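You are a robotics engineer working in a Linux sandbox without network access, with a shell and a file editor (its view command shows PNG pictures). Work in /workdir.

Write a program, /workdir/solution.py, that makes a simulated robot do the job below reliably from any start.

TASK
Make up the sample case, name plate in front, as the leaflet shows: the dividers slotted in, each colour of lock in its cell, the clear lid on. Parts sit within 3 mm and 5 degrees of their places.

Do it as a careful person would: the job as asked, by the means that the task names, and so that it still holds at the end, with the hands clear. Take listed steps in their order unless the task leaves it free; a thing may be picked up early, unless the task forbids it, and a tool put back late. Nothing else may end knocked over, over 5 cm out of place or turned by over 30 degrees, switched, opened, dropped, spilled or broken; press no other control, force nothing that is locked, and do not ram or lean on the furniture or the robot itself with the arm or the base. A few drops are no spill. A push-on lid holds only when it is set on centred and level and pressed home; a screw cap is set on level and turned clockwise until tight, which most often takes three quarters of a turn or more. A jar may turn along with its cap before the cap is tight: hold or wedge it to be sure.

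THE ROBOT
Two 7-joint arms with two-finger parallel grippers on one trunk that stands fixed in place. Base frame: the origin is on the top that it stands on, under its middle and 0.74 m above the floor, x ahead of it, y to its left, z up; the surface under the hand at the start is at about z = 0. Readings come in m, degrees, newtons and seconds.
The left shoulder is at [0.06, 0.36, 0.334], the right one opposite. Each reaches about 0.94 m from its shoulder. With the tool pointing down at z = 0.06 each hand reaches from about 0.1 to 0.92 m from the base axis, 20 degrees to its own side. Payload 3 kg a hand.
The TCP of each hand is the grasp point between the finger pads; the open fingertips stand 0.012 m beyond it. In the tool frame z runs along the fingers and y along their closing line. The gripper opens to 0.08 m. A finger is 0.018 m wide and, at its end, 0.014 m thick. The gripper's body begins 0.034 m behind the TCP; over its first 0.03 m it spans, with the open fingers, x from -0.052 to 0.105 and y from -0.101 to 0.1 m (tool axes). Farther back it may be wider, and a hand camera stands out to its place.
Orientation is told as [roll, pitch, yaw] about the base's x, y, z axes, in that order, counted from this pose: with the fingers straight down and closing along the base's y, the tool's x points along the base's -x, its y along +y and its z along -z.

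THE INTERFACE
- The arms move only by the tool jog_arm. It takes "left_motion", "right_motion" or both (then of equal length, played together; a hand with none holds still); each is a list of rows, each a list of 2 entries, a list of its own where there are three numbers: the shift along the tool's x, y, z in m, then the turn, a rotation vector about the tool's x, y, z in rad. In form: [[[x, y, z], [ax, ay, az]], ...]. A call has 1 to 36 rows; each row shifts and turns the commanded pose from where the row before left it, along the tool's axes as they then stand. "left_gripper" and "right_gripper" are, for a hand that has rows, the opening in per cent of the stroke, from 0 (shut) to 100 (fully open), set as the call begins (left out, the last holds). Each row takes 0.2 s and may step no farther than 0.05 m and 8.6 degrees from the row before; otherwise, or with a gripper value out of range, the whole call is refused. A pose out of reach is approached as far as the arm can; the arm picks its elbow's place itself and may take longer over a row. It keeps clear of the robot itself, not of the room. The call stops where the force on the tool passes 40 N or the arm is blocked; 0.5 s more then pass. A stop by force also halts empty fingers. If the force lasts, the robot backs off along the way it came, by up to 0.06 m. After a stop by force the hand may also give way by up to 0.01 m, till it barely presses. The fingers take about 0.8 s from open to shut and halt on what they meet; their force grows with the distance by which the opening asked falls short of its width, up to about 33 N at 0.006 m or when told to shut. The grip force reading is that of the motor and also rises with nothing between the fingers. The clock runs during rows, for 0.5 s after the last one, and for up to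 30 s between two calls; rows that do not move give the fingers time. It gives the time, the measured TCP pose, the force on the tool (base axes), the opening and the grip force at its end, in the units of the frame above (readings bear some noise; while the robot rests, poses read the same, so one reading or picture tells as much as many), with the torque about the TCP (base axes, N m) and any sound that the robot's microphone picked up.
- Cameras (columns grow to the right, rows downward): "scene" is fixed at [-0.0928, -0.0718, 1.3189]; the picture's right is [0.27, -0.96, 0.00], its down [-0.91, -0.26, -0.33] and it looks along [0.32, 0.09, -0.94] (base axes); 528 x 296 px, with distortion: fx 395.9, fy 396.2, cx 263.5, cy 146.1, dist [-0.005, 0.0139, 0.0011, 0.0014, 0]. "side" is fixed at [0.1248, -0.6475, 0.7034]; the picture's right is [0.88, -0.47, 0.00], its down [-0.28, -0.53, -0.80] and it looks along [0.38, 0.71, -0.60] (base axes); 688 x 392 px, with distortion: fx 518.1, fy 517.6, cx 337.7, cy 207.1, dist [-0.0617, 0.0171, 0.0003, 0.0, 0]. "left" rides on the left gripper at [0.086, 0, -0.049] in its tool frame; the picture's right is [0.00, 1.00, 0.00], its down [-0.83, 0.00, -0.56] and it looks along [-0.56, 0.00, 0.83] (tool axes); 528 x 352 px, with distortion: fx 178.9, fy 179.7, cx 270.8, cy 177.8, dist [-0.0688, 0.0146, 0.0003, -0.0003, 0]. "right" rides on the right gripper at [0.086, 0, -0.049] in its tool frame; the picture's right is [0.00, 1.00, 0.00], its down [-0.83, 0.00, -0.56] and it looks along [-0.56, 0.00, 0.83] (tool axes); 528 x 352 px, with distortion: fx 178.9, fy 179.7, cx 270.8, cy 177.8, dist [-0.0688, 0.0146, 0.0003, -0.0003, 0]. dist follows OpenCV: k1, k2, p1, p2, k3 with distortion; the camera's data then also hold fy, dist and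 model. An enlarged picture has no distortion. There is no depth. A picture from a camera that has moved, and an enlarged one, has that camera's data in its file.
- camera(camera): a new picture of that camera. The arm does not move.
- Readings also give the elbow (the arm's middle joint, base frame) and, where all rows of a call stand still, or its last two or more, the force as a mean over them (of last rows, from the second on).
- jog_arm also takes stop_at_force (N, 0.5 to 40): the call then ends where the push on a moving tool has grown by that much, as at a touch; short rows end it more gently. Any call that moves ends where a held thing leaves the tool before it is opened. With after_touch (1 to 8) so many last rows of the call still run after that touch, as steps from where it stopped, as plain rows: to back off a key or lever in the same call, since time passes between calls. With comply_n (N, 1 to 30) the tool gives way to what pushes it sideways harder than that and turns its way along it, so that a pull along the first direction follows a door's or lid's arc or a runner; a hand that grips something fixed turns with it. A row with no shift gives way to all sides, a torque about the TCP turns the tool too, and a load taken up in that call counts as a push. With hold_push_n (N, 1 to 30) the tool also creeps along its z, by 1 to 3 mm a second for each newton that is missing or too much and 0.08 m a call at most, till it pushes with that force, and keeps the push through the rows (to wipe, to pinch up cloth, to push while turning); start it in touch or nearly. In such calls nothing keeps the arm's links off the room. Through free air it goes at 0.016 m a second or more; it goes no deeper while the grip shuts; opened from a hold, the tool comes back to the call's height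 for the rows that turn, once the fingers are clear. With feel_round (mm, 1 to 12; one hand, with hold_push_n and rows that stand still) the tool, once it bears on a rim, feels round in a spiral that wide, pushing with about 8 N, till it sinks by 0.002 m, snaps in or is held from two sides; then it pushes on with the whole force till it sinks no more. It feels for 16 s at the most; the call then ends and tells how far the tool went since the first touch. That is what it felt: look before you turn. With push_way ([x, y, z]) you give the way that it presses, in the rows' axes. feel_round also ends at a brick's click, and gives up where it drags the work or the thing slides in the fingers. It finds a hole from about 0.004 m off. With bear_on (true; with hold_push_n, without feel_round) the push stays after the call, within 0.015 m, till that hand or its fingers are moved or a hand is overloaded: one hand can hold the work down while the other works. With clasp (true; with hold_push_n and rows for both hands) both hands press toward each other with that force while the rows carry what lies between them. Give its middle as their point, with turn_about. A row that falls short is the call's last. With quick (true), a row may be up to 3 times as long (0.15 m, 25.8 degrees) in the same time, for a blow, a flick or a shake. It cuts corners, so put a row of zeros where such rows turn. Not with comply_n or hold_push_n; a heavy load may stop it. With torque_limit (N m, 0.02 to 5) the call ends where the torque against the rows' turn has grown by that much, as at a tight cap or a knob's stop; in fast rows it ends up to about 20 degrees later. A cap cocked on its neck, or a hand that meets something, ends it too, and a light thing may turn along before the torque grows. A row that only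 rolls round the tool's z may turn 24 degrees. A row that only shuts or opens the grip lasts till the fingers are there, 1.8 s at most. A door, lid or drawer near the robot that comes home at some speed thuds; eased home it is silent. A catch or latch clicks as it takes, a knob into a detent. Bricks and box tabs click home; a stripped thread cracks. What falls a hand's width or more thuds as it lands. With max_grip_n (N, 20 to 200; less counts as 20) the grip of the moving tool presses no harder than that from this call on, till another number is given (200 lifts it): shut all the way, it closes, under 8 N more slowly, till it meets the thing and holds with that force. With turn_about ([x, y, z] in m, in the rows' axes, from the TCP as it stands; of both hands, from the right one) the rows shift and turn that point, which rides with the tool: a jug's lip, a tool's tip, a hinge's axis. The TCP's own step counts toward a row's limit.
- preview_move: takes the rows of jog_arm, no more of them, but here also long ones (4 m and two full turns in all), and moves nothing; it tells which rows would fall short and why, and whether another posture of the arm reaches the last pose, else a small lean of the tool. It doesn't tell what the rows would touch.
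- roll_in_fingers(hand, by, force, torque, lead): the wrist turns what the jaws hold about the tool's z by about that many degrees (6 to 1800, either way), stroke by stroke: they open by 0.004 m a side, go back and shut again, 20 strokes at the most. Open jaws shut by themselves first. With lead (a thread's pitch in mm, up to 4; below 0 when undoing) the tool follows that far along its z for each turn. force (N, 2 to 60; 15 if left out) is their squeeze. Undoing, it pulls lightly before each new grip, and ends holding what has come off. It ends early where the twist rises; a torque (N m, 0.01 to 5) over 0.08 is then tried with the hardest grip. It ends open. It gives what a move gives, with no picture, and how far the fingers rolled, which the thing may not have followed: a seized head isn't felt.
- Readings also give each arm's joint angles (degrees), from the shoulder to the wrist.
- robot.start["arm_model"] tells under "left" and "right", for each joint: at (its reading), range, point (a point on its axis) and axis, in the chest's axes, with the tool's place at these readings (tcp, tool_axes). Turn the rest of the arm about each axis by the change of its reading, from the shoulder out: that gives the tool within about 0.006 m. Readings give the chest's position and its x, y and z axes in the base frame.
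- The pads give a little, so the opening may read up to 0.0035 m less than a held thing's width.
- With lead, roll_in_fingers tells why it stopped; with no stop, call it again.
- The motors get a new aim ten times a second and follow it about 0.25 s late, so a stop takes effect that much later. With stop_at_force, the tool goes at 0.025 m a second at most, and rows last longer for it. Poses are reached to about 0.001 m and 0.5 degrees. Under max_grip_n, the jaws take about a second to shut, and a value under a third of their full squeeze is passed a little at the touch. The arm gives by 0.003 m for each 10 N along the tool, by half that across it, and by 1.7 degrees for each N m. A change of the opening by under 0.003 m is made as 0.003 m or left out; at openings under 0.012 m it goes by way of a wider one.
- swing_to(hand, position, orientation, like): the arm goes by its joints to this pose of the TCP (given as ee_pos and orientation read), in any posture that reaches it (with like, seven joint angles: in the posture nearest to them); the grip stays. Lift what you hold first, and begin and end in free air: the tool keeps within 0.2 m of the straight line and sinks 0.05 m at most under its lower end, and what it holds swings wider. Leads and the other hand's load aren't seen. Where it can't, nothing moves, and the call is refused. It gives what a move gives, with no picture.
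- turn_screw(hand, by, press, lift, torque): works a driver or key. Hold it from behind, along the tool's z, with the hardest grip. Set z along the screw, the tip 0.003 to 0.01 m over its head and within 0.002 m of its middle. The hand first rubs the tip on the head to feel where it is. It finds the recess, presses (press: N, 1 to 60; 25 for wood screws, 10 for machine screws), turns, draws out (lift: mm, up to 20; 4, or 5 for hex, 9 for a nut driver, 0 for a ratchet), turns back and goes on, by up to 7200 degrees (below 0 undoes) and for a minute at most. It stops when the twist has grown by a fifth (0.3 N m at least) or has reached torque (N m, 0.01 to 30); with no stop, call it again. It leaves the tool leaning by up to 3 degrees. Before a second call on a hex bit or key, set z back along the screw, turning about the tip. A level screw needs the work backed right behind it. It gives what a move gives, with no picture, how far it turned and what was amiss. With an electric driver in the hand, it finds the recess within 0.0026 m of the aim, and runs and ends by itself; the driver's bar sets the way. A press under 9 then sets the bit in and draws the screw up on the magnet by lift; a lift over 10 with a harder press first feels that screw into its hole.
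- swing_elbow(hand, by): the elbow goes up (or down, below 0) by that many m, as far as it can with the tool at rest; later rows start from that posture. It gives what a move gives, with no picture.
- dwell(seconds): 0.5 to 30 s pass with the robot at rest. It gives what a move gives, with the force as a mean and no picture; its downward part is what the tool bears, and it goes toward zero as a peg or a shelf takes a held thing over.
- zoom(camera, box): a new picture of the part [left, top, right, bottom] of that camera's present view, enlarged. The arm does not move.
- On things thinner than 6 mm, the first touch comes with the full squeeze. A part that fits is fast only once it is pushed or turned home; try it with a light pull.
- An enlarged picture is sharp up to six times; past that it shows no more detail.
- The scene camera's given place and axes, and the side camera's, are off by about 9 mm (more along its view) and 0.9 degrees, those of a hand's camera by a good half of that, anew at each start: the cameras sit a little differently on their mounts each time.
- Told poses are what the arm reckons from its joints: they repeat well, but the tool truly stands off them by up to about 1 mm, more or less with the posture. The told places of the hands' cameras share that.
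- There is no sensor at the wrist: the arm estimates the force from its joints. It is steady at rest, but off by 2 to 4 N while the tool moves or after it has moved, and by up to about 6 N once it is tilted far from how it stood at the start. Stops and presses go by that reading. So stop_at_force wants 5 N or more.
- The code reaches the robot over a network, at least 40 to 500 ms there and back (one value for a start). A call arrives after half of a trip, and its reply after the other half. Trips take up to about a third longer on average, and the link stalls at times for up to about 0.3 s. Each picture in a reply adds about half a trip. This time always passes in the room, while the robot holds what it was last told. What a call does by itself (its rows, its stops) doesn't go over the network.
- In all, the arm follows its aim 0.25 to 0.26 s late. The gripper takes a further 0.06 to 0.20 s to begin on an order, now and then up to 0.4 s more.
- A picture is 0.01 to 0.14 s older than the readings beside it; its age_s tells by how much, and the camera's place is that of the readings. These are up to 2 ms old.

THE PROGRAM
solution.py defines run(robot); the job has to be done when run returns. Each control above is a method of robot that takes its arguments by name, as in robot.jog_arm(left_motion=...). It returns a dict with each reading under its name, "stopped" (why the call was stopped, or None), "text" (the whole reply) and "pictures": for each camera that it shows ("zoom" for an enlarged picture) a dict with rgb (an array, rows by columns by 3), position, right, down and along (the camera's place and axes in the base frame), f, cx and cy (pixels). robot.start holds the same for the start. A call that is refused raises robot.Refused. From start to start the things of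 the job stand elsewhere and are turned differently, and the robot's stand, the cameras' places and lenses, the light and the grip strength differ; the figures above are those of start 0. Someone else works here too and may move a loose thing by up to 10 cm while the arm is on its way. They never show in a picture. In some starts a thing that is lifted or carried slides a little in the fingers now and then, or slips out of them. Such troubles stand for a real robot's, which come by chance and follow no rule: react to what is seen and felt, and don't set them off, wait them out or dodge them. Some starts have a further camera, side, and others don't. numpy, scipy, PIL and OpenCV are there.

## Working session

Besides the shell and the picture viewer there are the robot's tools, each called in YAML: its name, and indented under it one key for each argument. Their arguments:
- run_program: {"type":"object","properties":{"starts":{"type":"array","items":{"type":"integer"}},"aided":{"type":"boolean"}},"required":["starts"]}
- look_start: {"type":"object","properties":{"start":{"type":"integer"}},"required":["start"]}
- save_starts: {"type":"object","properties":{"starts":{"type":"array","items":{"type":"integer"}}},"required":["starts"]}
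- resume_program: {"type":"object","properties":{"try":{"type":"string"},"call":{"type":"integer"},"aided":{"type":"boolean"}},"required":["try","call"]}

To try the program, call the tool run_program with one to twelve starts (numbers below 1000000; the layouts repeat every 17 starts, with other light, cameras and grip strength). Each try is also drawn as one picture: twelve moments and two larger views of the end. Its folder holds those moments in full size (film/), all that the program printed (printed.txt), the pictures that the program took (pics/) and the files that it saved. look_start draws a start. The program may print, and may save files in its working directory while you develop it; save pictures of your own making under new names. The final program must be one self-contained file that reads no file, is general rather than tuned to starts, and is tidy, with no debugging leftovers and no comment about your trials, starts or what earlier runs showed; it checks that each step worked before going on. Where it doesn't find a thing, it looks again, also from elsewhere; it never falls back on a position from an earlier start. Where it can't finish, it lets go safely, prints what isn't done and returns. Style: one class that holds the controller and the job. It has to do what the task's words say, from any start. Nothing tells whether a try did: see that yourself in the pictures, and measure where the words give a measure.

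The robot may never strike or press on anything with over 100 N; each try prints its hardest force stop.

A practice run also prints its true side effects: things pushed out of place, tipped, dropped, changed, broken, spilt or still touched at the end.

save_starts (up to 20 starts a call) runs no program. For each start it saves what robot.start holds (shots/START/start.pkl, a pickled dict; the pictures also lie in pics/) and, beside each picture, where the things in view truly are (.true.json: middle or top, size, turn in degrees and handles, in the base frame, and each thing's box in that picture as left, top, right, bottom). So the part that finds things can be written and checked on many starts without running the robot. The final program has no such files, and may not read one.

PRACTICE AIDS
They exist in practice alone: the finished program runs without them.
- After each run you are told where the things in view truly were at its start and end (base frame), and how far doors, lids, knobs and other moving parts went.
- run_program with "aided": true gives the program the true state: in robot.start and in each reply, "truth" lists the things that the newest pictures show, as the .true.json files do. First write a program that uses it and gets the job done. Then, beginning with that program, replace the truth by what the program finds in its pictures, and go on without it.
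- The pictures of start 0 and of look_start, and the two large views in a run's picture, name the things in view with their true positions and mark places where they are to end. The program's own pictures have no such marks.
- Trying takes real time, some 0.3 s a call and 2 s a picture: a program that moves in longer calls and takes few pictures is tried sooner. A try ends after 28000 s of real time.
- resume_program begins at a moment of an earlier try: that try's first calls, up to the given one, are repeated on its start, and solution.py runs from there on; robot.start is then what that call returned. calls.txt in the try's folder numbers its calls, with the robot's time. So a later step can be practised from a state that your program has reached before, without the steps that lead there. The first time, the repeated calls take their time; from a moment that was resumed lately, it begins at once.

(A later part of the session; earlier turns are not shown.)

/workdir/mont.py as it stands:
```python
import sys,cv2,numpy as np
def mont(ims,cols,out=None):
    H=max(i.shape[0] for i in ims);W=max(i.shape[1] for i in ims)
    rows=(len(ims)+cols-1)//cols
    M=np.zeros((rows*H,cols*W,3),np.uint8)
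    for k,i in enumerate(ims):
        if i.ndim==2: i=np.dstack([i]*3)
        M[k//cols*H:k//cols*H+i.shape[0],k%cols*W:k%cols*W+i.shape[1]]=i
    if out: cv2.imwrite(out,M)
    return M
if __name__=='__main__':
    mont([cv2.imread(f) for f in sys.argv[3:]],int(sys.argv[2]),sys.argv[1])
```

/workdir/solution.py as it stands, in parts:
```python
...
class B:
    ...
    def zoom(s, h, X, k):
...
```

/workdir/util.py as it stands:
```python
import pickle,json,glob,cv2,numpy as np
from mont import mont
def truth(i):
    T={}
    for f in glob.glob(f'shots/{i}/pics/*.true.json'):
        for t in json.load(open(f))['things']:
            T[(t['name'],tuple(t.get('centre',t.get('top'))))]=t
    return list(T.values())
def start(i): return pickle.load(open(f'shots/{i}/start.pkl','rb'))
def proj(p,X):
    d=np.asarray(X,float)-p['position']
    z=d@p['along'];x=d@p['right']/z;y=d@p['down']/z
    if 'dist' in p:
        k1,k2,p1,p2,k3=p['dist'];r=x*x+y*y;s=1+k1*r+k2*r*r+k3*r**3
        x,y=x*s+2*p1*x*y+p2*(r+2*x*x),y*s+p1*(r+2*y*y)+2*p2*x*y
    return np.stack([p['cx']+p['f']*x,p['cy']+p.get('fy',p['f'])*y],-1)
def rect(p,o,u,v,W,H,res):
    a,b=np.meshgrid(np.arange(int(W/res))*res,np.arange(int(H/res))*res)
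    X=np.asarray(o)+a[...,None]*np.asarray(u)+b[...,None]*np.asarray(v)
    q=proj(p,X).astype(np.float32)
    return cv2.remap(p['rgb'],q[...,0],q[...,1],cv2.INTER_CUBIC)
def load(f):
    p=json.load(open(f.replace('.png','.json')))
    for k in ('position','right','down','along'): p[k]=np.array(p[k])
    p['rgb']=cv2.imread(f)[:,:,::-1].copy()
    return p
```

View /workdir/v/a.png

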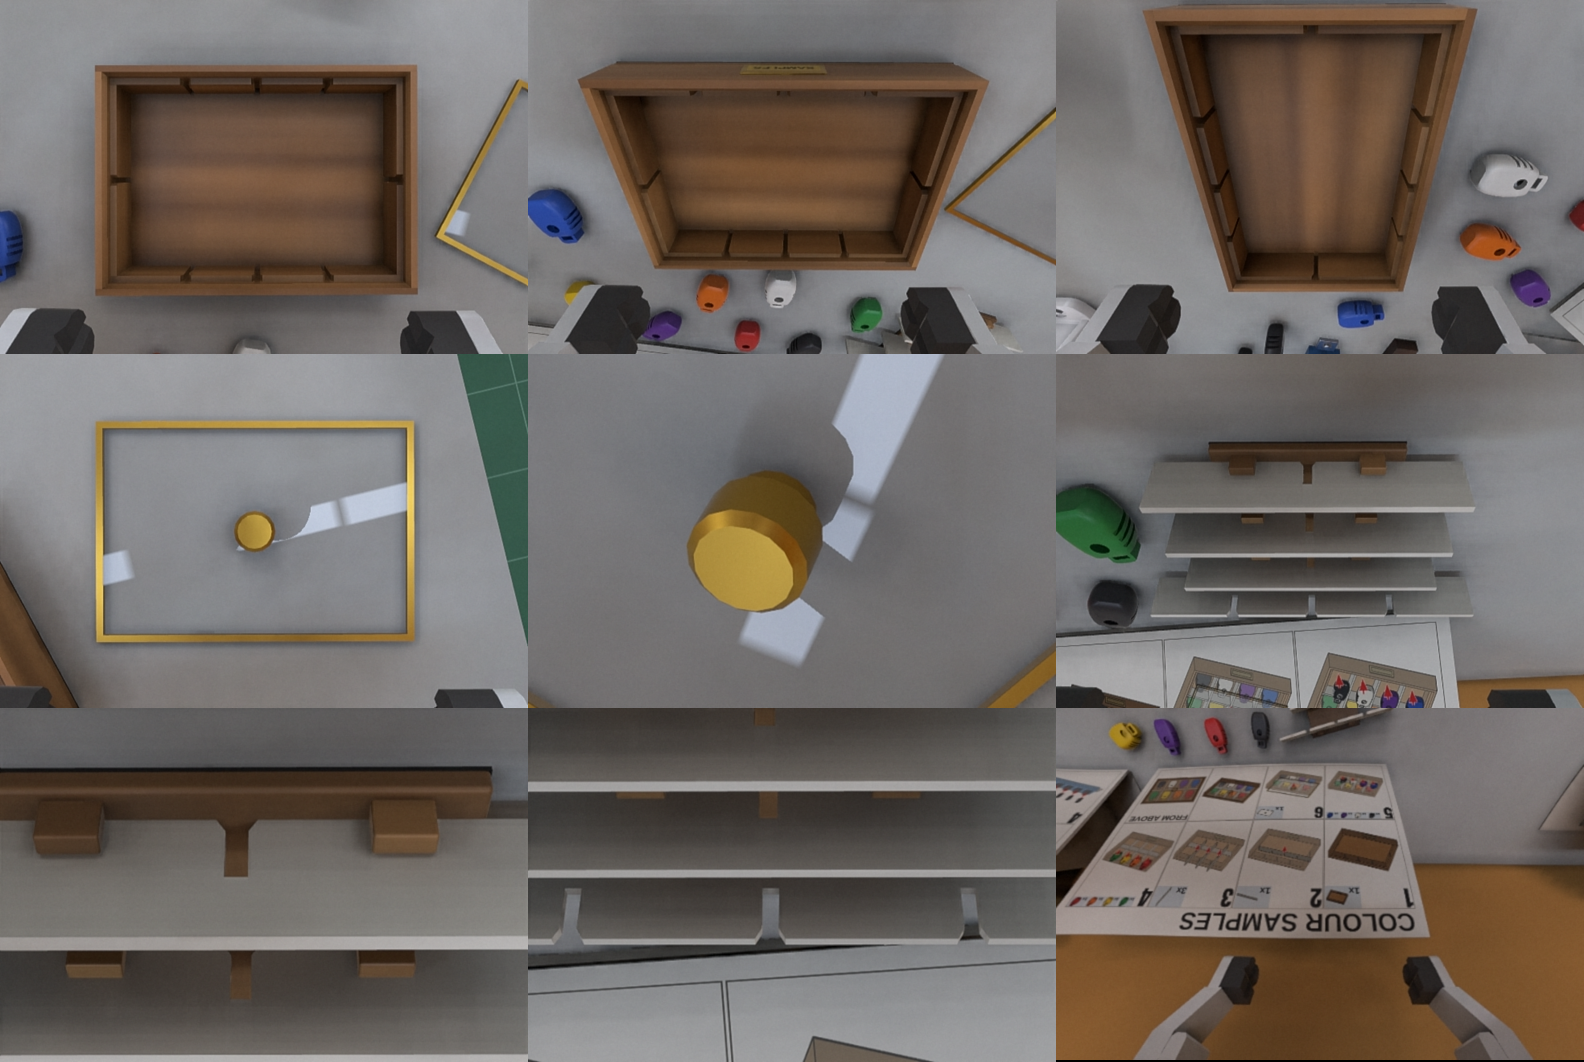

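```bash
cd /workdir && python3 mont.py v/a.png 3 $(ls runs/008_start1/pics/*zoom.png | sed -n '1,4p;7,9p;12,13p'); python3 - <<'E'
from util import *
for i in range(17):
    s=start(i); print(i,s['left_ee_pos'],s['left_orientation'],s['right_ee_pos'],s['right_orientation'])
p=s['pictures']['left'];print({k:v for k,v in p.items() if k!='rgb'})
E
```

```text
0 [0.6362, 0.1661, 0.3411] [0.0, 0.0, -0.1] [0.5967, -0.3014, 0.3207] [0.0, 0.0, 0.0]
1 [0.6475, 0.241, 0.2967] [0.0, 0.0, 0.0] [0.5251, -0.2448, 0.3232] [0.0, 0.0, 0.0]
2 [0.5892, 0.1974, 0.3204] [0.0, 0.0, 0.0] [0.5886, -0.2347, 0.2824] [0.0, 0.0, 0.0]
3 [0.6704, 0.1975, 0.294] [0.0, 0.0, 0.0] [0.5124, -0.2558, 0.2477] [0.0, 0.0, 0.0]
4 [0.5824, 0.2693, 0.3328] [0.0, 0.0, 0.1] [0.5153, -0.1925, 0.3112] [0.0, 0.0, 0.0]
5 [0.6504, 0.1591, 0.3011] [0.0, 0.0, 0.0] [0.4552, -0.3326, 0.2922] [0.0, 0.1, 0.0]
6 [0.6011, 0.2247, 0.251] [0.0, 0.0, 0.0] [0.6306, -0.2704, 0.3061] [0.0, 0.0, 0.0]
7 [0.5505, 0.3208, 0.3219] [0.0, 0.0, 0.1] [0.552, -0.2188, 0.3057] [0.0, 0.0, 0.0]
8 [0.5492, 0.39, 0.2956] [0.0, -0.1, 0.0] [0.556, -0.1802, 0.2733] [0.0, -0.1, 0.0]
9 [0.4951, 0.2713, 0.2694] [0.0, 0.0, -0.1] [0.5484, -0.1125, 0.2709] [0.0, 0.0, 0.0]
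10 [0.6019, 0.2836, 0.2843] [0.0, 0.0, 0.0] [0.5116, -0.3064, 0.2839] [0.0, 0.0, 0.0]
11 [0.5365, 0.2623, 0.3228] [0.0, 0.0, 0.0] [0.6355, -0.1424, 0.3059] [0.0, 0.0, 0.0]
12 [0.5104, 0.17, 0.2728] [0.0, 0.0, 0.0] [0.4758, -0.2951, 0.2739] [0.0, -0.1, 0.0]
13 [0.5291, 0.4142, 0.3] [0.0, 0.0, 0.0] [0.6572, -0.1886, 0.3279] [0.0, 0.0, 0.0]
14 [0.5512, 0.3844, 0.27] [0.0, 0.0, 0.0] [0.6285, -0.1237, 0.3116] [0.0, 0.0, 0.0]
15 [0.5549, 0.3087, 0.255] [0.0, 0.0, 0.0] [0.6136, -0.1114, 0.2841] [0.0, 0.0, 0.0]
16 [0.5454, 0.2358, 0.3169] [0.0, 0.0, 0.0] [0.6436, -0.2292, 0.2991] [0.0, 0.0, 0.0]
{'position': array([0.4577, 0.236 , 0.3659]), 'right': array([-6.e-04,  1.e+00,  5.e-04]), 'down': array([8.267e-01, 2.000e-04, 5.626e-01]), 'along': array([ 5.626e-01,  7.000e-04, -8.267e-01]), 'f': 178.9, 'cx': 270.8, 'cy': 177.8, 'fy': 179.7, 'dist': array([-0.0688,  0.0146,  0.0003, -0.0003,  0.    ]), 'model': 'radial', 'age_s': 0.037}
```

View /workdir/v/a.png

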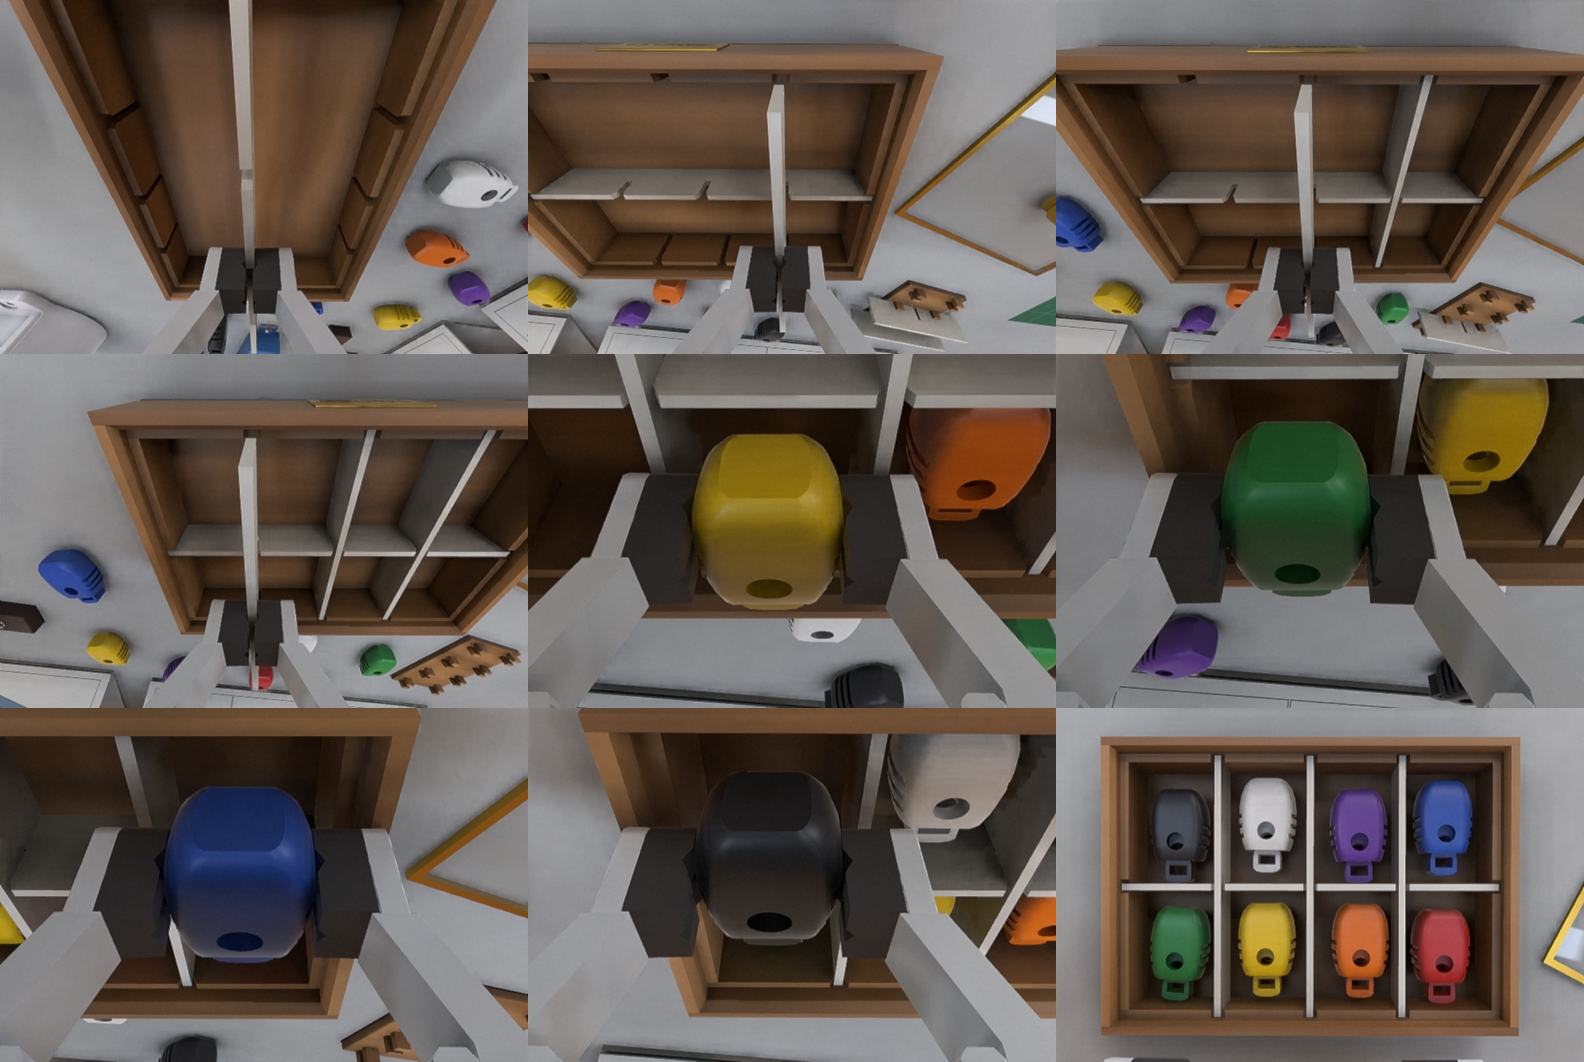

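```bash
cd /workdir && mkdir -p src && cat > src/head.py <<'E'
"""Makes up the sample case: dividers slotted in, each lock in its cell, the lid on.

Lengths are in metres, angles in degrees, poses are 4 x 4 matrices in the base frame.
A hand's frame has the TCP at its origin, z up the fingers, y along their closing
line and x away from the hand's camera. A thing's frame has its origin in the middle
of its underside. Its x points away from the name plate (case, lid), along the strip
(divider), toward the long divider (rack) or toward the plunger (lock).
"""
import itertools
from types import SimpleNamespace

import cv2
import numpy as np
from scipy.ndimage import gaussian_filter1d, maximum_filter1d
from scipy.optimize import least_squares
from scipy.spatial.transform import Rotation

inv, norm = np.linalg.inv, np.linalg.norm

E
cat > src/geom.py <<'E'

# ---------------------------------------------------------------- geometry

def frame(x=0.0, y=0.0, z=0.0, yaw=0.0, pitch=0.0, roll=0.0):
    pose = np.eye(4)
    pose[:3, :3] = Rotation.from_euler("xyz", [roll, pitch, yaw], degrees=True).as_matrix()
    pose[:3, 3] = x, y, z
    return pose


def place(pose, points):
    return np.asarray(points, float) @ pose[:3, :3].T + pose[:3, 3]


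def wrap(angle, period=360.0):
    return (angle + period / 2) % period - period / 2


def yaw_of(pose):
    return np.degrees(np.arctan2(pose[1, 0], pose[0, 0]))


def tilt_of(pose):
    return np.degrees(np.arccos(np.clip(pose[2, 2], -1, 1)))


def level(pose, z=0.0):
    return frame(pose[0, 3], pose[1, 3], z, yaw_of(pose))


def raised(pose, dz):
    return frame(z=dz) @ pose


def apart(a, b):
    """The distance and the angle between two poses."""
    turn = Rotation.from_matrix(a[:3, :3].T @ b[:3, :3])
    return norm(a[:3, 3] - b[:3, 3]), np.degrees(turn.magnitude())


def straight(a, b, step):
    """Poses that lead from a to b in a straight line."""
    distance, angle = apart(a, b)
    count = int(max(distance / step, angle / min(8.0, step * 800))) + 1
    turn = Rotation.from_matrix(a[:3, :3].T @ b[:3, :3]).as_rotvec()
    poses = []
    for share in np.arange(1, count + 1) / count:
        pose = np.eye(4)
        pose[:3, :3] = a[:3, :3] @ Rotation.from_rotvec(turn * share).as_matrix()
        pose[:3, 3] = a[:3, 3] + share * (b[:3, 3] - a[:3, 3])
        poses.append(pose)
    return poses


def polar(hand, pose):
    """Radius and bearing from the shoulder, height, wrist turn, pitch and roll."""
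    dx, dy = pose[:2, 3] - SHOULDER * [1, SIDE[hand]]
    bearing = np.degrees(np.arctan2(dy, dx))
    roll, pitch, yaw = Rotation.from_matrix(pose[:3, :3]).as_euler("xyz", degrees=True)
    wrist = wrap(SIDE[hand] * (yaw - bearing) - WRIST_MIDDLE) + WRIST_MIDDLE
    return np.array([np.hypot(dx, dy), bearing, pose[2, 3], wrist, pitch, roll])


def from_polar(hand, radius, bearing, z, wrist, pitch, roll):
    x, y = SHOULDER * [1, SIDE[hand]] + frame(yaw=bearing)[:2, 0] * radius
    return frame(x, y, z, bearing + SIDE[hand] * wrist, pitch, roll)

E
cat > exp1.py <<'E'
SIDE = {"left": 1, "right": -1}
SHOULDER = np.array([0.06, 0.36]); WRIST_MIDDLE = -45.0
FLIP = np.array([-1., 1, -1])
MOUNT = np.array([[0, 0.82659, 0.5628, -0.086], [1, 0, 0, 0], [0, 0.5628, -0.82659, 0.049], [0, 0, 0, 1.]])
import pickle
class J:
    def __init__(s, robot):
        s.robot = robot; s.state = dict(robot.start); s.aim = {h: s.pose(h) for h in SIDE}; s.log = []; s.hand = 'left'
        s.T = {}
        s.see(robot.start)
    def see(s, o):
        N = {}
        for t in o.get('truth', []): N.setdefault(t['name'], []).append(t)
        s.T.update(N)
    def at(s, n, k=0):
        t = s.T[n][k]; return frame(t['centre'][0], t['centre'][1], 0, t['yaw'] + 90)
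    def pose(s, h):
        r, p, y = s.state[h + '_orientation']; return frame(*s.state[h + '_ee_pos'], y, p, r)
    def follow(s, poses, rest=3, **kw):
        h = s.hand; poses = poses + [poses[-1]] * rest
        for i in range(0, len(poses), 36):
            rows = []
            for p in poses[i:i + 36]:
                d = inv(s.aim[h]) @ p; s.aim[h] = p
                rows.append([(d[:3, 3] * FLIP).tolist(), (Rotation.from_matrix(d[:3, :3]).as_rotvec() * FLIP).tolist()])
            s.state.update(s.robot.jog_arm(**{h + '_motion': rows}, **kw))
        e = apart(s.pose(h), s.aim[h])
        if s.state['stopped'] or e[0] > .003 or e[1] > 1: print('short', h, np.round(polar(h, s.aim[h]), 2), np.round(e, 3), s.state['stopped']); s.aim[h] = s.pose(h)
    def travel(s, b, **kw):
        h = s.hand; A, B = polar(h, s.aim[h]), polar(h, b); P = []; last = s.aim[h]
        n = int(max(apart(last, b)[0] / .035, (abs(B - A)[[1, 3, 4, 5]]).sum() / 7.5)) + 1
        for k in range(1, n + 1):
            p = from_polar(h, *(A + (B - A) * k / n)); P += straight(last, p, .045); last = p
        s.follow(P, **kw)
    def look(s, tag, X, k):
        h = s.hand; c = place(inv(s.pose(h) @ MOUNT), X); c = c[:2] / c[2] * 179 + [270.8, 177.8]
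        w, hh = 528 / k, 352 / k; l, t = np.clip(c[0] - w / 2, 0, 528 - w), np.clip(c[1] - hh / 2, 0, 352 - hh)
        o = s.robot.zoom(camera=h, box=[float(l), float(t), float(l + w), float(t + hh)]); s.see(o)
        z = o['pictures']['zoom']
        s.log.append(dict(tag=tag, hand=h, pic={k: v for k, v in z.items() if k != 'rgb'}, state={k: v for k, v in s.state.items() if k not in ('pictures', 'arm_model', 'truth')}, truth=o.get('truth')))
        pickle.dump(s.log, open('log.pkl', 'wb'))
    def park(s): s.travel(from_polar(s.hand, .42, 25 * SIDE[s.hand], .34, 0, 0, 0))
def over(x, y, z, yaw=0): return frame(x, y, z, yaw, 34.25) @ frame(.086, 0, -.049)
def run(robot):
    j = J(robot)
    j.hand = 'right'; j.park(); j.hand = 'left'
    for y in (.2, -.06):
        j.travel(over(.37, y, .40)); j.look('survey', [.37, y, 0], 1.4)
    def calib():
        C = j.at('sample case')
        if abs(yaw_of(C)) > 90: C = C @ frame(yaw=180)
        for yaw, back in ((0, .03), (-90, .03), (-180, .06)):
            j.travel(C @ frame(yaw=yaw * SIDE[j.hand]) @ frame(-back, 0, .13)); j.look('calib', place(C, [0, 0, .02]), 1.25)
    calib()
    L = j.at('long divider'); K = L @ frame(-.048)
    j.travel(over(*K[:2, 3], .24, yaw_of(K))); j.look('rack', K[:3, 3], 2)
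    for d, off in ((-.048, .014), (.048, -.014)):
        D = K @ frame(d, 0, 0, -90)
        j.travel(D @ frame(off, 0, .13), left_gripper=25); j.look('divider', place(D, [-.02, 0, .03]), 1.35)
    for c in ('red', 'orange', 'yellow', 'green', 'blue', 'purple', 'white', 'black'):
        if c + ' sample lock' not in j.T: continue
        L = j.at(c + ' sample lock')
        j.travel(frame(*L[:2, 3], .11, np.clip(wrap(yaw_of(L), 180), -30, 30)) @ frame(.02), left_gripper=55); j.look(c, place(L, [0, 0, .01]), 2.6)
    j.park(); j.hand = 'right'; calib()
    L = j.at('clear case lid')
    j.travel(frame(*L[:2, 3], .13, 90 + wrap(yaw_of(L) - 90, 90))); j.look('lid', L[:3, 3], 1.2)
    j.park(); j.hand = 'left'
    if abs(j.T['sample case'][0]['yaw'] + 85) < 1.5 and j.T['sample case'][0]['centre'][0] > .25:
        def leaf():
            j.see(robot.camera(camera='left')); j.see(robot.camera(camera='scene')); t = j.T['sample leaflet'][0]; return np.array(t['centre']), t['yaw']
        c, _ = leaf()
        for yaw, ext in ((0, .022), (-20, .04), (-45, .065), (-70, .083), (-90, .088)):
            x = c[0] - .0965 + .53 * (.05 + .034) - ext
            j.travel(frame(x - .06, c[1], .14, yaw), left_gripper=0)
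            for p in (frame(x - .06, c[1], .05, yaw), frame(x, c[1], .05, yaw), frame(x - .06, c[1], .14, yaw)): j.follow(straight(j.aim['left'], p, .006))
            c2, y2 = leaf(); print('yaw', yaw, 'pushed', np.round(c2 - c, 4), y2, 'extent', round(ext + c2[0] - c[0], 4)); c = c2
E
cat src/head.py src/geom.py exp1.py > solution.py; python3 - <<'E'
from util import *
for i in range(17):
    s=start(i)['pictures']; print(i,s['side']['position'] if 'side' in s else None,end='; ')
E
```

```text
0 [ 0.1248 -0.6475  0.7034]; 1 [0.1564 0.7185 0.6186]; 2 [0.0519 0.6128 0.7348]; 3 [0.186  0.7062 0.6167]; 4 [0.258  0.7947 0.5991]; 5 [ 0.096  -0.6368  0.6811]; 6 [ 0.1031 -0.6591  0.6953]; 7 [0.075  0.6259 0.8005]; 8 [0.1272 0.9221 1.0432]; 9 [0.104  0.7646 0.6374]; 10 [0.0866 0.6341 0.7388]; 11 [0.0436 0.6514 0.758 ]; 12 [0.1443 0.8093 0.3127]; 13 [0.0244 0.7189 0.7803]; 14 [-0.0181  0.6764  0.7976]; 15 [0.157  0.8022 0.6799]; 16 [ 0.1148 -0.6586  0.6387]; 
```

run_program:
  starts: [17,19,21,24,27,30,31,33]
  aided: true

```text
start 17: the program ran to its end; ended at 94 s after 43 calls; force stops 0; side effects: none; picture: runs/011_start17/film.png
truly, at the start (base frame, m): sample case middle [0.29, -0.077, 0.019], turned -104.0 degrees; long divider middle [0.488, 0.178, 0.017], turned -76.0 degrees; short divider middle [0.395, 0.155, 0.017], turned -76.0 degrees; short divider middle [0.426, 0.163, 0.017], turned -76.0 degrees; short divider middle [0.457, 0.17, 0.017], turned -76.0 degrees; red sample lock middle [0.5, -0.02, 0.009], turned -81.0 degrees; orange sample lock middle [0.426, -0.084, 0.009], turned -99.0 degrees; yellow sample lock middle [0.495, -0.176, 0.009], turned 24.0 degrees; green sample lock middle [0.427, 0.046, 0.009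], turned 40.0 degrees; blue sample lock middle [0.426, -0.189, 0.009], turned -102.0 degrees; purple sample lock middle [0.5, -0.105, 0.009], turned -86.0 degrees; white sample lock middle [0.425, -0.017, 0.009], turned -81.0 degrees; black sample lock middle [0.495, 0.055, 0.009], turned -94.0 degrees; clear case lid middle [0.274, 0.222, 0.012], turned -75.0 degrees; large spring middle [0.43, -0.283, 0.021], turned -90.0 degrees; large spring middle [0.43, -0.329, 0.021], turned -90.0 degrees
truly, at the end (base frame, m): sample case middle [0.29, -0.077, 0.019], turned -104.0 degrees; long divider middle [0.488, 0.178, 0.017], turned -76.0 degrees; short divider middle [0.395, 0.155, 0.017], turned -76.0 degrees; short divider middle [0.426, 0.163, 0.017], turned -76.0 degrees; short divider middle [0.457, 0.17, 0.017], turned -76.0 degrees; red sample lock middle [0.5, -0.02, 0.009], turned -81.0 degrees; orange sample lock middle [0.426, -0.084, 0.009], turned -99.0 degrees; yellow sample lock middle [0.495, -0.176, 0.009], turned 24.0 degrees; green sample lock middle [0.427, 0.046, 0.009], turned 40.0 degrees; blue sample lock middle [0.426, -0.189, 0.009], turned -102.0 degrees; purple sample lock middle [0.5, -0.105, 0.009], turned -86.0 degrees; white sample lock middle [0.425, -0.017, 0.009], turned -81.0 degrees; black sample lock middle [0.495, 0.055, 0.009], turned -94.0 degrees; clear case lid middle [0.274, 0.222, 0.012], turned -75.0 degrees; large plunger middle [0.49, -0.511, 0.023], turned -90.0 degrees; large spring middle [0.43, -0.467, 0.021], turned -90.0 degrees

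start 19: the program ran to its end; ended at 158 s after 75 calls; force stops 0; side effects: none; picture: runs/011_start19/film.png
truly, at the start (base frame, m): sample case middle [0.273, -0.037, 0.019], turned -85.0 degrees; long divider middle [0.474, 0.185, 0.017], turned -107.0 degrees; short divider middle [0.382, 0.213, 0.017], turned -107.0 degrees; short divider middle [0.413, 0.204, 0.017], turned -107.0 degrees; short divider middle [0.444, 0.194, 0.017], turned -107.0 degrees; red sample lock middle [0.496, -0.006, 0.009], turned 97.0 degrees; orange sample lock middle [0.344, -0.192, 0.009], turned -128.0 degrees; yellow sample lock middle [0.494, -0.136, 0.009], turned -95.0 degrees; green sample lock middle [0.402, 0.042, 0.009], turned -84.0 degrees; blue sample lock middle [0.43, -0.079, 0.009], turned -61.0 degrees; purple sample lock middle [0.418, -0.17, 0.009], turned -58.0 degrees; white sample lock middle [0.409, -0.017, 0.009], turned -92.0 degrees; black sample lock middle [0.489, 0.064, 0.009], turned -93.0 degrees; clear case lid middle [0.223, 0.205, 0.012], turned -94.0 degrees; sample leaflet middle [0.648, 0.112, 0.133], turned -90.0 degrees; divider holder middle [0.428, 0.199, 0.007], turned -107.0 degrees
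truly, at the end (base frame, m): sample case middle [0.273, -0.037, 0.019], turned -85.0 degrees; long divider middle [0.474, 0.185, 0.017], turned -107.0 degrees; short divider middle [0.382, 0.213, 0.017], turned -107.0 degrees; short divider middle [0.413, 0.204, 0.017], turned -107.0 degrees; short divider middle [0.444, 0.194, 0.017], turned -107.0 degrees; red sample lock middle [0.496, -0.006, 0.009], turned 97.0 degrees; orange sample lock middle [0.344, -0.192, 0.009], turned -128.0 degrees; yellow sample lock middle [0.494, -0.136, 0.009], turned -95.0 degrees; green sample lock middle [0.402, 0.042, 0.009], turned -84.0 degrees; blue sample lock middle [0.43, -0.079, 0.009], turned -61.0 degrees; purple sample lock middle [0.418, -0.17, 0.009], turned -58.0 degrees; white sample lock middle [0.409, -0.017, 0.009], turned -92.0 degrees; black sample lock middle [0.489, 0.064, 0.009], turned -93.0 degrees; clear case lid middle [0.223, 0.205, 0.012], turned -94.0 degrees; divider holder middle [0.428, 0.199, 0.007], turned -107.0 degrees; sample leaflet middle [0.654, 0.112, 0.133], turned -90.0 degrees
short left [  0.57 -25.76   0.05  25.76   0.     0.  ] [0.009 2.119] None
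short left [  0.52 -28.64   0.14  28.64   0.    -0.  ] [0.011 2.302] None
yaw 0 pushed [0.005 0.    0.   ] -90.0 extent 0.027
short left [  0.56 -26.33   0.05   6.33   0.     0.  ] [0.002 1.02 ] None
short left [  0.51 -29.35   0.14   9.35   0.     0.  ] [0.003 0.728] None
yaw -20 pushed [0. 0. 0.] -90.0 extent 0.04
short left [  0.54 -27.52   0.05 -17.48   0.     0.  ] [0.004 2.09 ] None
short left [  0.48 -30.8    0.14 -14.2    0.     0.  ] [0.007 2.084] None
yaw -45 pushed [0.001 0.    0.   ] -90.0 extent 0.066
short left [  0.52 -28.38   0.05 -41.62   0.     0.  ] [0.004 2.064] None
short left [  0.47 -31.86   0.14 -38.14   0.     0.  ] [0.005 1.944] None
yaw -70 pushed [0. 0. 0.] -90.0 extent 0.083
short left [ 5.200e-01 -2.864e+01  5.000e-02 -6.136e+01  0.000e+00  0.000e+00] [0.003 1.517] None
short left [  0.47 -32.19   0.14 -57.81   0.     0.  ] [0.005 1.606] None
yaw -90 pushed [0. 0. 0.] -90.0 extent 0.088

start 21: the program ran to its end; ended at 87 s after 43 calls; force stops 0; side effects: none; picture: runs/011_start21/film.png
truly, at the start (base frame, m): sample case middle [0.222, -0.012, 0.019], turned 103.0 degrees; long divider middle [0.446, 0.246, 0.017], turned -96.0 degrees; short divider middle [0.35, 0.256, 0.017], turned -96.0 degrees; short divider middle [0.382, 0.253, 0.017], turned -96.0 degrees; short divider middle [0.414, 0.249, 0.017], turned -96.0 degrees; red sample lock middle [0.445, 0.024, 0.009], turned -99.0 degrees; orange sample lock middle [0.379, -0.025, 0.009], turned -92.0 degrees; yellow sample lock middle [0.374, -0.163, 0.009], turned -88.0 degrees; green sample lock middle [0.383, 0.138, 0.009], turned -110.0 degrees; blue sample lock middle [0.274, -0.162, 0.009], turned -64.0 degrees; purple sample lock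 middle [0.384, -0.074, 0.009], turned -97.0 degrees; white sample lock middle [0.355, 0.065, 0.009], turned -104.0 degrees; black sample lock middle [0.45, 0.107, 0.009], turned -84.0 degrees; clear case lid middle [0.24, 0.259, 0.012], turned -93.0 degrees; lock leaflet middle [0.589, -0.37, 0.133], turned -90.0 degrees; sample leaflet middle [0.598, 0.095, 0.133], turned -89.0 degrees
truly, at the end (base frame, m): sample case middle [0.222, -0.012, 0.019], turned 103.0 degrees; long divider middle [0.446, 0.246, 0.017], turned -96.0 degrees; short divider middle [0.35, 0.256, 0.017], turned -96.0 degrees; short divider middle [0.382, 0.253, 0.017], turned -96.0 degrees; short divider middle [0.414, 0.249, 0.017], turned -96.0 degrees; red sample lock middle [0.445, 0.024, 0.009], turned -99.0 degrees; orange sample lock middle [0.379, -0.025, 0.009], turned -92.0 degrees; yellow sample lock middle [0.374, -0.163, 0.009], turned -88.0 degrees; green sample lock middle [0.383, 0.138, 0.009], turned -110.0 degrees; blue sample lock middle [0.274, -0.162, 0.009], turned -64.0 degrees; purple sample lock middle [0.384, -0.074, 0.009], turned -97.0 degrees; white sample lock middle [0.355, 0.065, 0.009], turned -104.0 degrees; black sample lock middle [0.45, 0.107, 0.009], turned -84.0 degrees; clear case lid middle [0.24, 0.259, 0.012], turned -93.0 degrees; large plunger middle [0.44, -0.461, 0.023], turned -90.0 degrees; large plunger middle [0.44, -0.415, 0.023], turned -90.0 degrees

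start 24: the program ran to its end; ended at 91 s after 43 calls; force stops 0; side effects: none; picture: runs/011_start24/film.png
truly, at the start (base frame, m): sample case middle [0.284, -0.032, 0.019], turned -81.0 degrees; long divider middle [0.485, 0.288, 0.017], turned -91.0 degrees; short divider middle [0.389, 0.29, 0.017], turned -91.0 degrees; short divider middle [0.421, 0.289, 0.017], turned -91.0 degrees; short divider middle [0.453, 0.289, 0.017], turned -91.0 degrees; red sample lock middle [0.505, 0.037, 0.009], turned -89.0 degrees; orange sample lock middle [0.424, -0.037, 0.009], turned -121.0 degrees; yellow sample lock middle [0.503, -0.121, 0.009], turned -95.0 degrees; green sample lock middle [0.429, 0.154, 0.009], turned 15.0 degrees; blue sample lock middle [0.414, -0.135, 0.009], turned 88.0 degrees; purple sample lock middle [0.501, -0.019, 0.009], turned -80.0 degrees; white sample lock middle [0.413, 0.035, 0.009], turned -94.0 degrees; black sample lock middle [0.496, 0.12, 0.009], turned -93.0 degrees; clear case lid middle [0.253, 0.209, 0.012], turned -53.0 degrees; sample leaflet middle [0.645, 0.126, 0.133], turned -91.0 degrees; divider holder middle [0.437, 0.289, 0.007], turned -91.0 degrees
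truly, at the end (base frame, m): sample case middle [0.284, -0.032, 0.019], turned -81.0 degrees; long divider middle [0.485, 0.288, 0.017], turned -91.0 degrees; short divider middle [0.389, 0.29, 0.017], turned -91.0 degrees; short divider middle [0.421, 0.289, 0.017], turned -91.0 degrees; short divider middle [0.453, 0.289, 0.017], turned -91.0 degrees; red sample lock middle [0.505, 0.037, 0.009], turned -89.0 degrees; orange sample lock middle [0.424, -0.037, 0.009], turned -121.0 degrees; yellow sample lock middle [0.503, -0.121, 0.009], turned -95.0 degrees; green sample lock middle [0.429, 0.154, 0.009], turned 15.0 degrees; blue sample lock middle [0.414, -0.135, 0.009], turned 88.0 degrees; purple sample lock middle [0.501, -0.019, 0.009], turned -80.0 degrees; white sample lock middle [0.413, 0.035, 0.009], turned -94.0 degrees; black sample lock middle [0.496, 0.12, 0.009], turned -93.0 degrees; clear case lid middle [0.253, 0.209, 0.012], turned -53.0 degrees; large plunger middle [0.49, -0.461, 0.023], turned -90.0 degrees; large spring middle [0.43, -0.417, 0.021], turned -90.0 degrees

start 27: the program ran to its end; ended at 87 s after 43 calls; force stops 0; side effects: none; picture: runs/011_start27/film.png
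truly, at the start (base frame, m): sample case middle [0.236, -0.065, 0.019], turned -103.0 degrees; long divider middle [0.375, 0.194, 0.017], turned -107.0 degrees; short divider middle [0.283, 0.223, 0.017], turned -107.0 degrees; short divider middle [0.314, 0.213, 0.017], turned -107.0 degrees; short divider middle [0.345, 0.204, 0.017], turned -107.0 degrees; red sample lock middle [0.442, -0.021, 0.009], turned -81.0 degrees; orange sample lock middle [0.386, -0.07, 0.009], turned -92.0 degrees; yellow sample lock middle [0.488, -0.177, 0.009], turned -85.0 degrees; green sample lock middle [0.301, 0.102, 0.009], turned -103.0 degrees; blue sample lock middle [0.381, -0.191, 0.009], turned -101.0 degrees; purple sample lock middle [0.451, -0.119, 0.009], turned -96.0 degrees; white sample lock middle [0.371, 0.012, 0.009], turned -82.0 degrees; black sample lock middle [0.446, 0.089, 0.009], turned -85.0 degrees; clear case lid middle [0.122, 0.178, 0.012], turned -114.0 degrees; lock leaflet middle [0.589, -0.42, 0.133], turned -90.0 degrees; sample leaflet middle [0.591, 0.068, 0.133], turned -89.0 degrees
truly, at the end (base frame, m): sample case middle [0.236, -0.065, 0.019], turned -103.0 degrees; long divider middle [0.375, 0.194, 0.017], turned -107.0 degrees; short divider middle [0.283, 0.223, 0.017], turned -107.0 degrees; short divider middle [0.314, 0.213, 0.017], turned -107.0 degrees; short divider middle [0.345, 0.204, 0.017], turned -107.0 degrees; red sample lock middle [0.442, -0.021, 0.009], turned -81.0 degrees; orange sample lock middle [0.386, -0.07, 0.009], turned -92.0 degrees; yellow sample lock middle [0.488, -0.177, 0.009], turned -85.0 degrees; green sample lock middle [0.301, 0.102, 0.009], turned -103.0 degrees; blue sample lock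 middle [0.381, -0.191, 0.009], turned -101.0 degrees; purple sample lock middle [0.451, -0.119, 0.009], turned -96.0 degrees; white sample lock middle [0.371, 0.012, 0.009], turned -82.0 degrees; black sample lock middle [0.446, 0.089, 0.009], turned -85.0 degrees; clear case lid middle [0.122, 0.178, 0.012], turned -114.0 degrees; lock leaflet middle [0.589, -0.42, 0.133], turned -90.0 degrees; large plunger middle [0.44, -0.511, 0.023], turned -90.0 degrees

start 30: the program ran to its end; ended at 88 s after 43 calls; force stops 0; side effects: none; picture: runs/011_start30/film.png
truly, at the start (base frame, m): sample case middle [0.271, 0.014, 0.019], turned -105.0 degrees; long divider middle [0.492, 0.288, 0.017], turned -89.0 degrees; short divider middle [0.396, 0.287, 0.017], turned -89.0 degrees; short divider middle [0.428, 0.287, 0.017], turned -89.0 degrees; short divider middle [0.46, 0.288, 0.017], turned -89.0 degrees; red sample lock middle [0.503, 0.083, 0.009], turned -84.0 degrees; orange sample lock middle [0.427, 0.017, 0.009], turned -98.0 degrees; yellow sample lock middle [0.415, -0.1, 0.009], turned -121.0 degrees; green sample lock middle [0.435, 0.156, 0.009], turned 93.0 degrees; blue sample lock middle [0.461, -0.04, 0.009], turned -84.0 degrees; purple sample lock middle [0.496, 0.024, 0.009], turned -89.0 degrees; white sample lock middle [0.436, 0.107, 0.009], turned -87.0 degrees; black sample lock middle [0.502, 0.138, 0.009], turned -98.0 degrees; clear case lid middle [0.239, 0.315, 0.012], turned -52.0 degrees; lock leaflet middle [0.639, -0.32, 0.133], turned -90.0 degrees; sample leaflet middle [0.639, 0.16, 0.133], turned -90.0 degrees
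truly, at the end (base frame, m): sample case middle [0.271, 0.014, 0.019], turned -105.0 degrees; long divider middle [0.492, 0.288, 0.017], turned -89.0 degrees; short divider middle [0.396, 0.287, 0.017], turned -89.0 degrees; short divider middle [0.428, 0.287, 0.017], turned -89.0 degrees; short divider middle [0.46, 0.288, 0.017], turned -89.0 degrees; red sample lock middle [0.503, 0.083, 0.009], turned -84.0 degrees; orange sample lock middle [0.427, 0.017, 0.009], turned -98.0 degrees; yellow sample lock middle [0.415, -0.1, 0.009], turned -121.0 degrees; green sample lock middle [0.435, 0.156, 0.009], turned 93.0 degrees; blue sample lock middle [0.461, -0.04, 0.009], turned -84.0 degrees; purple sample lock middle [0.496, 0.024, 0.009], turned -89.0 degrees; white sample lock middle [0.436, 0.107, 0.009], turned -87.0 degrees; black sample lock middle [0.502, 0.138, 0.009], turned -98.0 degrees; clear case lid middle [0.239, 0.315, 0.012], turned -52.0 degrees; return spring middle [0.46, -0.625, 0.023], turned -90.0 degrees; large plunger middle [0.49, -0.411, 0.023], turned -90.0 degrees

start 31: the program ran to its end; ended at 98 s after 43 calls; force stops 0; side effects: none; picture: runs/011_start31/film.png
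truly, at the start (base frame, m): sample case middle [0.251, 0.062, 0.019], turned -95.0 degrees; long divider middle [0.492, 0.323, 0.017], turned -103.0 degrees; short divider middle [0.398, 0.345, 0.017], turned -103.0 degrees; short divider middle [0.429, 0.337, 0.017], turned -103.0 degrees; short divider middle [0.46, 0.33, 0.017], turned -103.0 degrees; red sample lock middle [0.502, 0.078, 0.009], turned -90.0 degrees; orange sample lock middle [0.316, -0.086, 0.009], turned -87.0 degrees; yellow sample lock middle [0.416, 0.019, 0.009], turned -75.0 degrees; green sample lock middle [0.425, 0.141, 0.009], turned -104.0 degrees; blue sample lock middle [0.418, -0.114, 0.009], turned -71.0 degrees; purple sample lock middle [0.498, -0.044, 0.009], turned -92.0 degrees; white sample lock middle [0.421, 0.077, 0.009], turned -85.0 degrees; black sample lock middle [0.414, 0.22, 0.009], turned -118.0 degrees; clear case lid middle [0.274, 0.334, 0.012], turned 103.0 degrees; divider holder middle [0.445, 0.334, 0.007], turned -103.0 degrees; lock leaflet middle [0.639, -0.32, 0.133], turned -90.0 degrees
truly, at the end (base frame, m): sample case middle [0.251, 0.062, 0.019], turned -95.0 degrees; long divider middle [0.492, 0.323, 0.017], turned -103.0 degrees; short divider middle [0.398, 0.345, 0.017], turned -103.0 degrees; short divider middle [0.429, 0.337, 0.017], turned -103.0 degrees; short divider middle [0.46, 0.33, 0.017], turned -103.0 degrees; red sample lock middle [0.502, 0.078, 0.009], turned -90.0 degrees; orange sample lock middle [0.316, -0.086, 0.009], turned -87.0 degrees; yellow sample lock middle [0.416, 0.019, 0.009], turned -75.0 degrees; green sample lock middle [0.425, 0.141, 0.009], turned -104.0 degrees; blue sample lock middle [0.418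, -0.114, 0.009], turned -71.0 degrees; purple sample lock middle [0.498, -0.044, 0.009], turned -92.0 degrees; white sample lock middle [0.421, 0.077, 0.009], turned -85.0 degrees; black sample lock middle [0.414, 0.22, 0.009], turned -118.0 degrees; clear case lid middle [0.274, 0.334, 0.012], turned 103.0 degrees; return spring middle [0.46, -0.625, 0.023], turned -90.0 degrees; large plunger middle [0.49, -0.411, 0.023], turned -90.0 degrees

start 33: the program ran to its end; ended at 164 s after 75 calls; force stops 0; side effects: none; picture: runs/011_start33/film.png
truly, at the start (base frame, m): sample case middle [0.277, -0.08, 0.019], turned -84.0 degrees; long divider middle [0.465, 0.238, 0.017], turned -97.0 degrees; short divider middle [0.37, 0.25, 0.017], turned -97.0 degrees; short divider middle [0.402, 0.246, 0.017], turned -97.0 degrees; short divider middle [0.433, 0.242, 0.017], turned -97.0 degrees; red sample lock middle [0.503, -0.017, 0.009], turned -84.0 degrees; orange sample lock middle [0.433, -0.077, 0.009], turned -92.0 degrees; yellow sample lock middle [0.486, -0.215, 0.009], turned -119.0 degrees; green sample lock middle [0.382, 0.093, 0.009], turned -76.0 degrees; blue sample lock middle [0.397, -0.165, 0.009], turned -175.0 degrees; purple sample lock middle [0.47, -0.148, 0.009], turned -118.0 degrees; white sample lock middle [0.424, 0.009, 0.009], turned -101.0 degrees; black sample lock middle [0.47, 0.093, 0.009], turned -78.0 degrees; clear case lid middle [0.243, 0.193, 0.012], turned -74.0 degrees; sample leaflet middle [0.639, 0.06, 0.133], turned -90.0 degrees; large spring middle [0.43, -0.329, 0.021], turned -90.0 degrees
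truly, at the end (base frame, m): sample case middle [0.277, -0.08, 0.019], turned -84.0 degrees; long divider middle [0.465, 0.238, 0.017], turned -97.0 degrees; short divider middle [0.37, 0.25, 0.017], turned -97.0 degrees; short divider middle [0.402, 0.246, 0.017], turned -97.0 degrees; short divider middle [0.433, 0.242, 0.017], turned -97.0 degrees; red sample lock middle [0.503, -0.017, 0.009], turned -84.0 degrees; orange sample lock middle [0.433, -0.077, 0.009], turned -92.0 degrees; yellow sample lock middle [0.486, -0.215, 0.009], turned -119.0 degrees; green sample lock middle [0.382, 0.093, 0.009], turned -76.0 degrees; blue sample lock middle [0.397, -0.165, 0.009], turned -175.0 degrees; purple sample lock middle [0.47, -0.148, 0.009], turned -118.0 degrees; white sample lock middle [0.424, 0.009, 0.009], turned -101.0 degrees; black sample lock middle [0.47, 0.093, 0.009], turned -78.0 degrees; clear case lid middle [0.243, 0.193, 0.012], turned -74.0 degrees; sample leaflet middle [0.654, 0.06, 0.133], turned -90.0 degrees; divider holder middle [0.417, 0.244, 0.007], turned -97.0 degrees
short left [  0.59 -30.71   0.05  30.71   0.     0.  ] [0.004 1.308] None
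short left [  0.54 -33.98   0.14  33.98   0.     0.  ] [0.005 1.375] None
yaw 0 pushed [0.014 0.    0.   ] -90.0 extent 0.036
yaw -20 pushed [0. 0. 0.] -90.0 extent 0.04
short left [  0.56 -32.22   0.05 -12.78   0.     0.  ] [0.004 2.146] None
short left [  0.51 -35.8    0.14  -9.2    0.     0.  ] [0.006 1.792] None
yaw -45 pushed [0.001 0.    0.   ] -90.0 extent 0.066
short left [  0.55 -33.17   0.05 -36.83   0.     0.  ] [0.005 1.736] None
short left [  0.5  -36.94   0.14 -33.06   0.     0.  ] [0.006 1.96 ] None
yaw -70 pushed [0. 0. 0.] -90.0 extent 0.083
short left [ 5.400e-01 -3.346e+01  5.000e-02 -5.654e+01  0.000e+00  0.000e+00] [0.003 1.7  ] None
short left [  0.5  -37.29   0.14 -52.71   0.     0.  ] [0.005 1.516] None
yaw -90 pushed [0. 0. 0.] -90.0 extent 0.088
```

```bash
cd /workdir
python3 mont.py v/a.png 3 $(for s in 17 21 24 27 30 33; do ls runs/011_start$s/pics/*zoom.png | sed -n '1,2p'; done)
```

```text
(no output)
```

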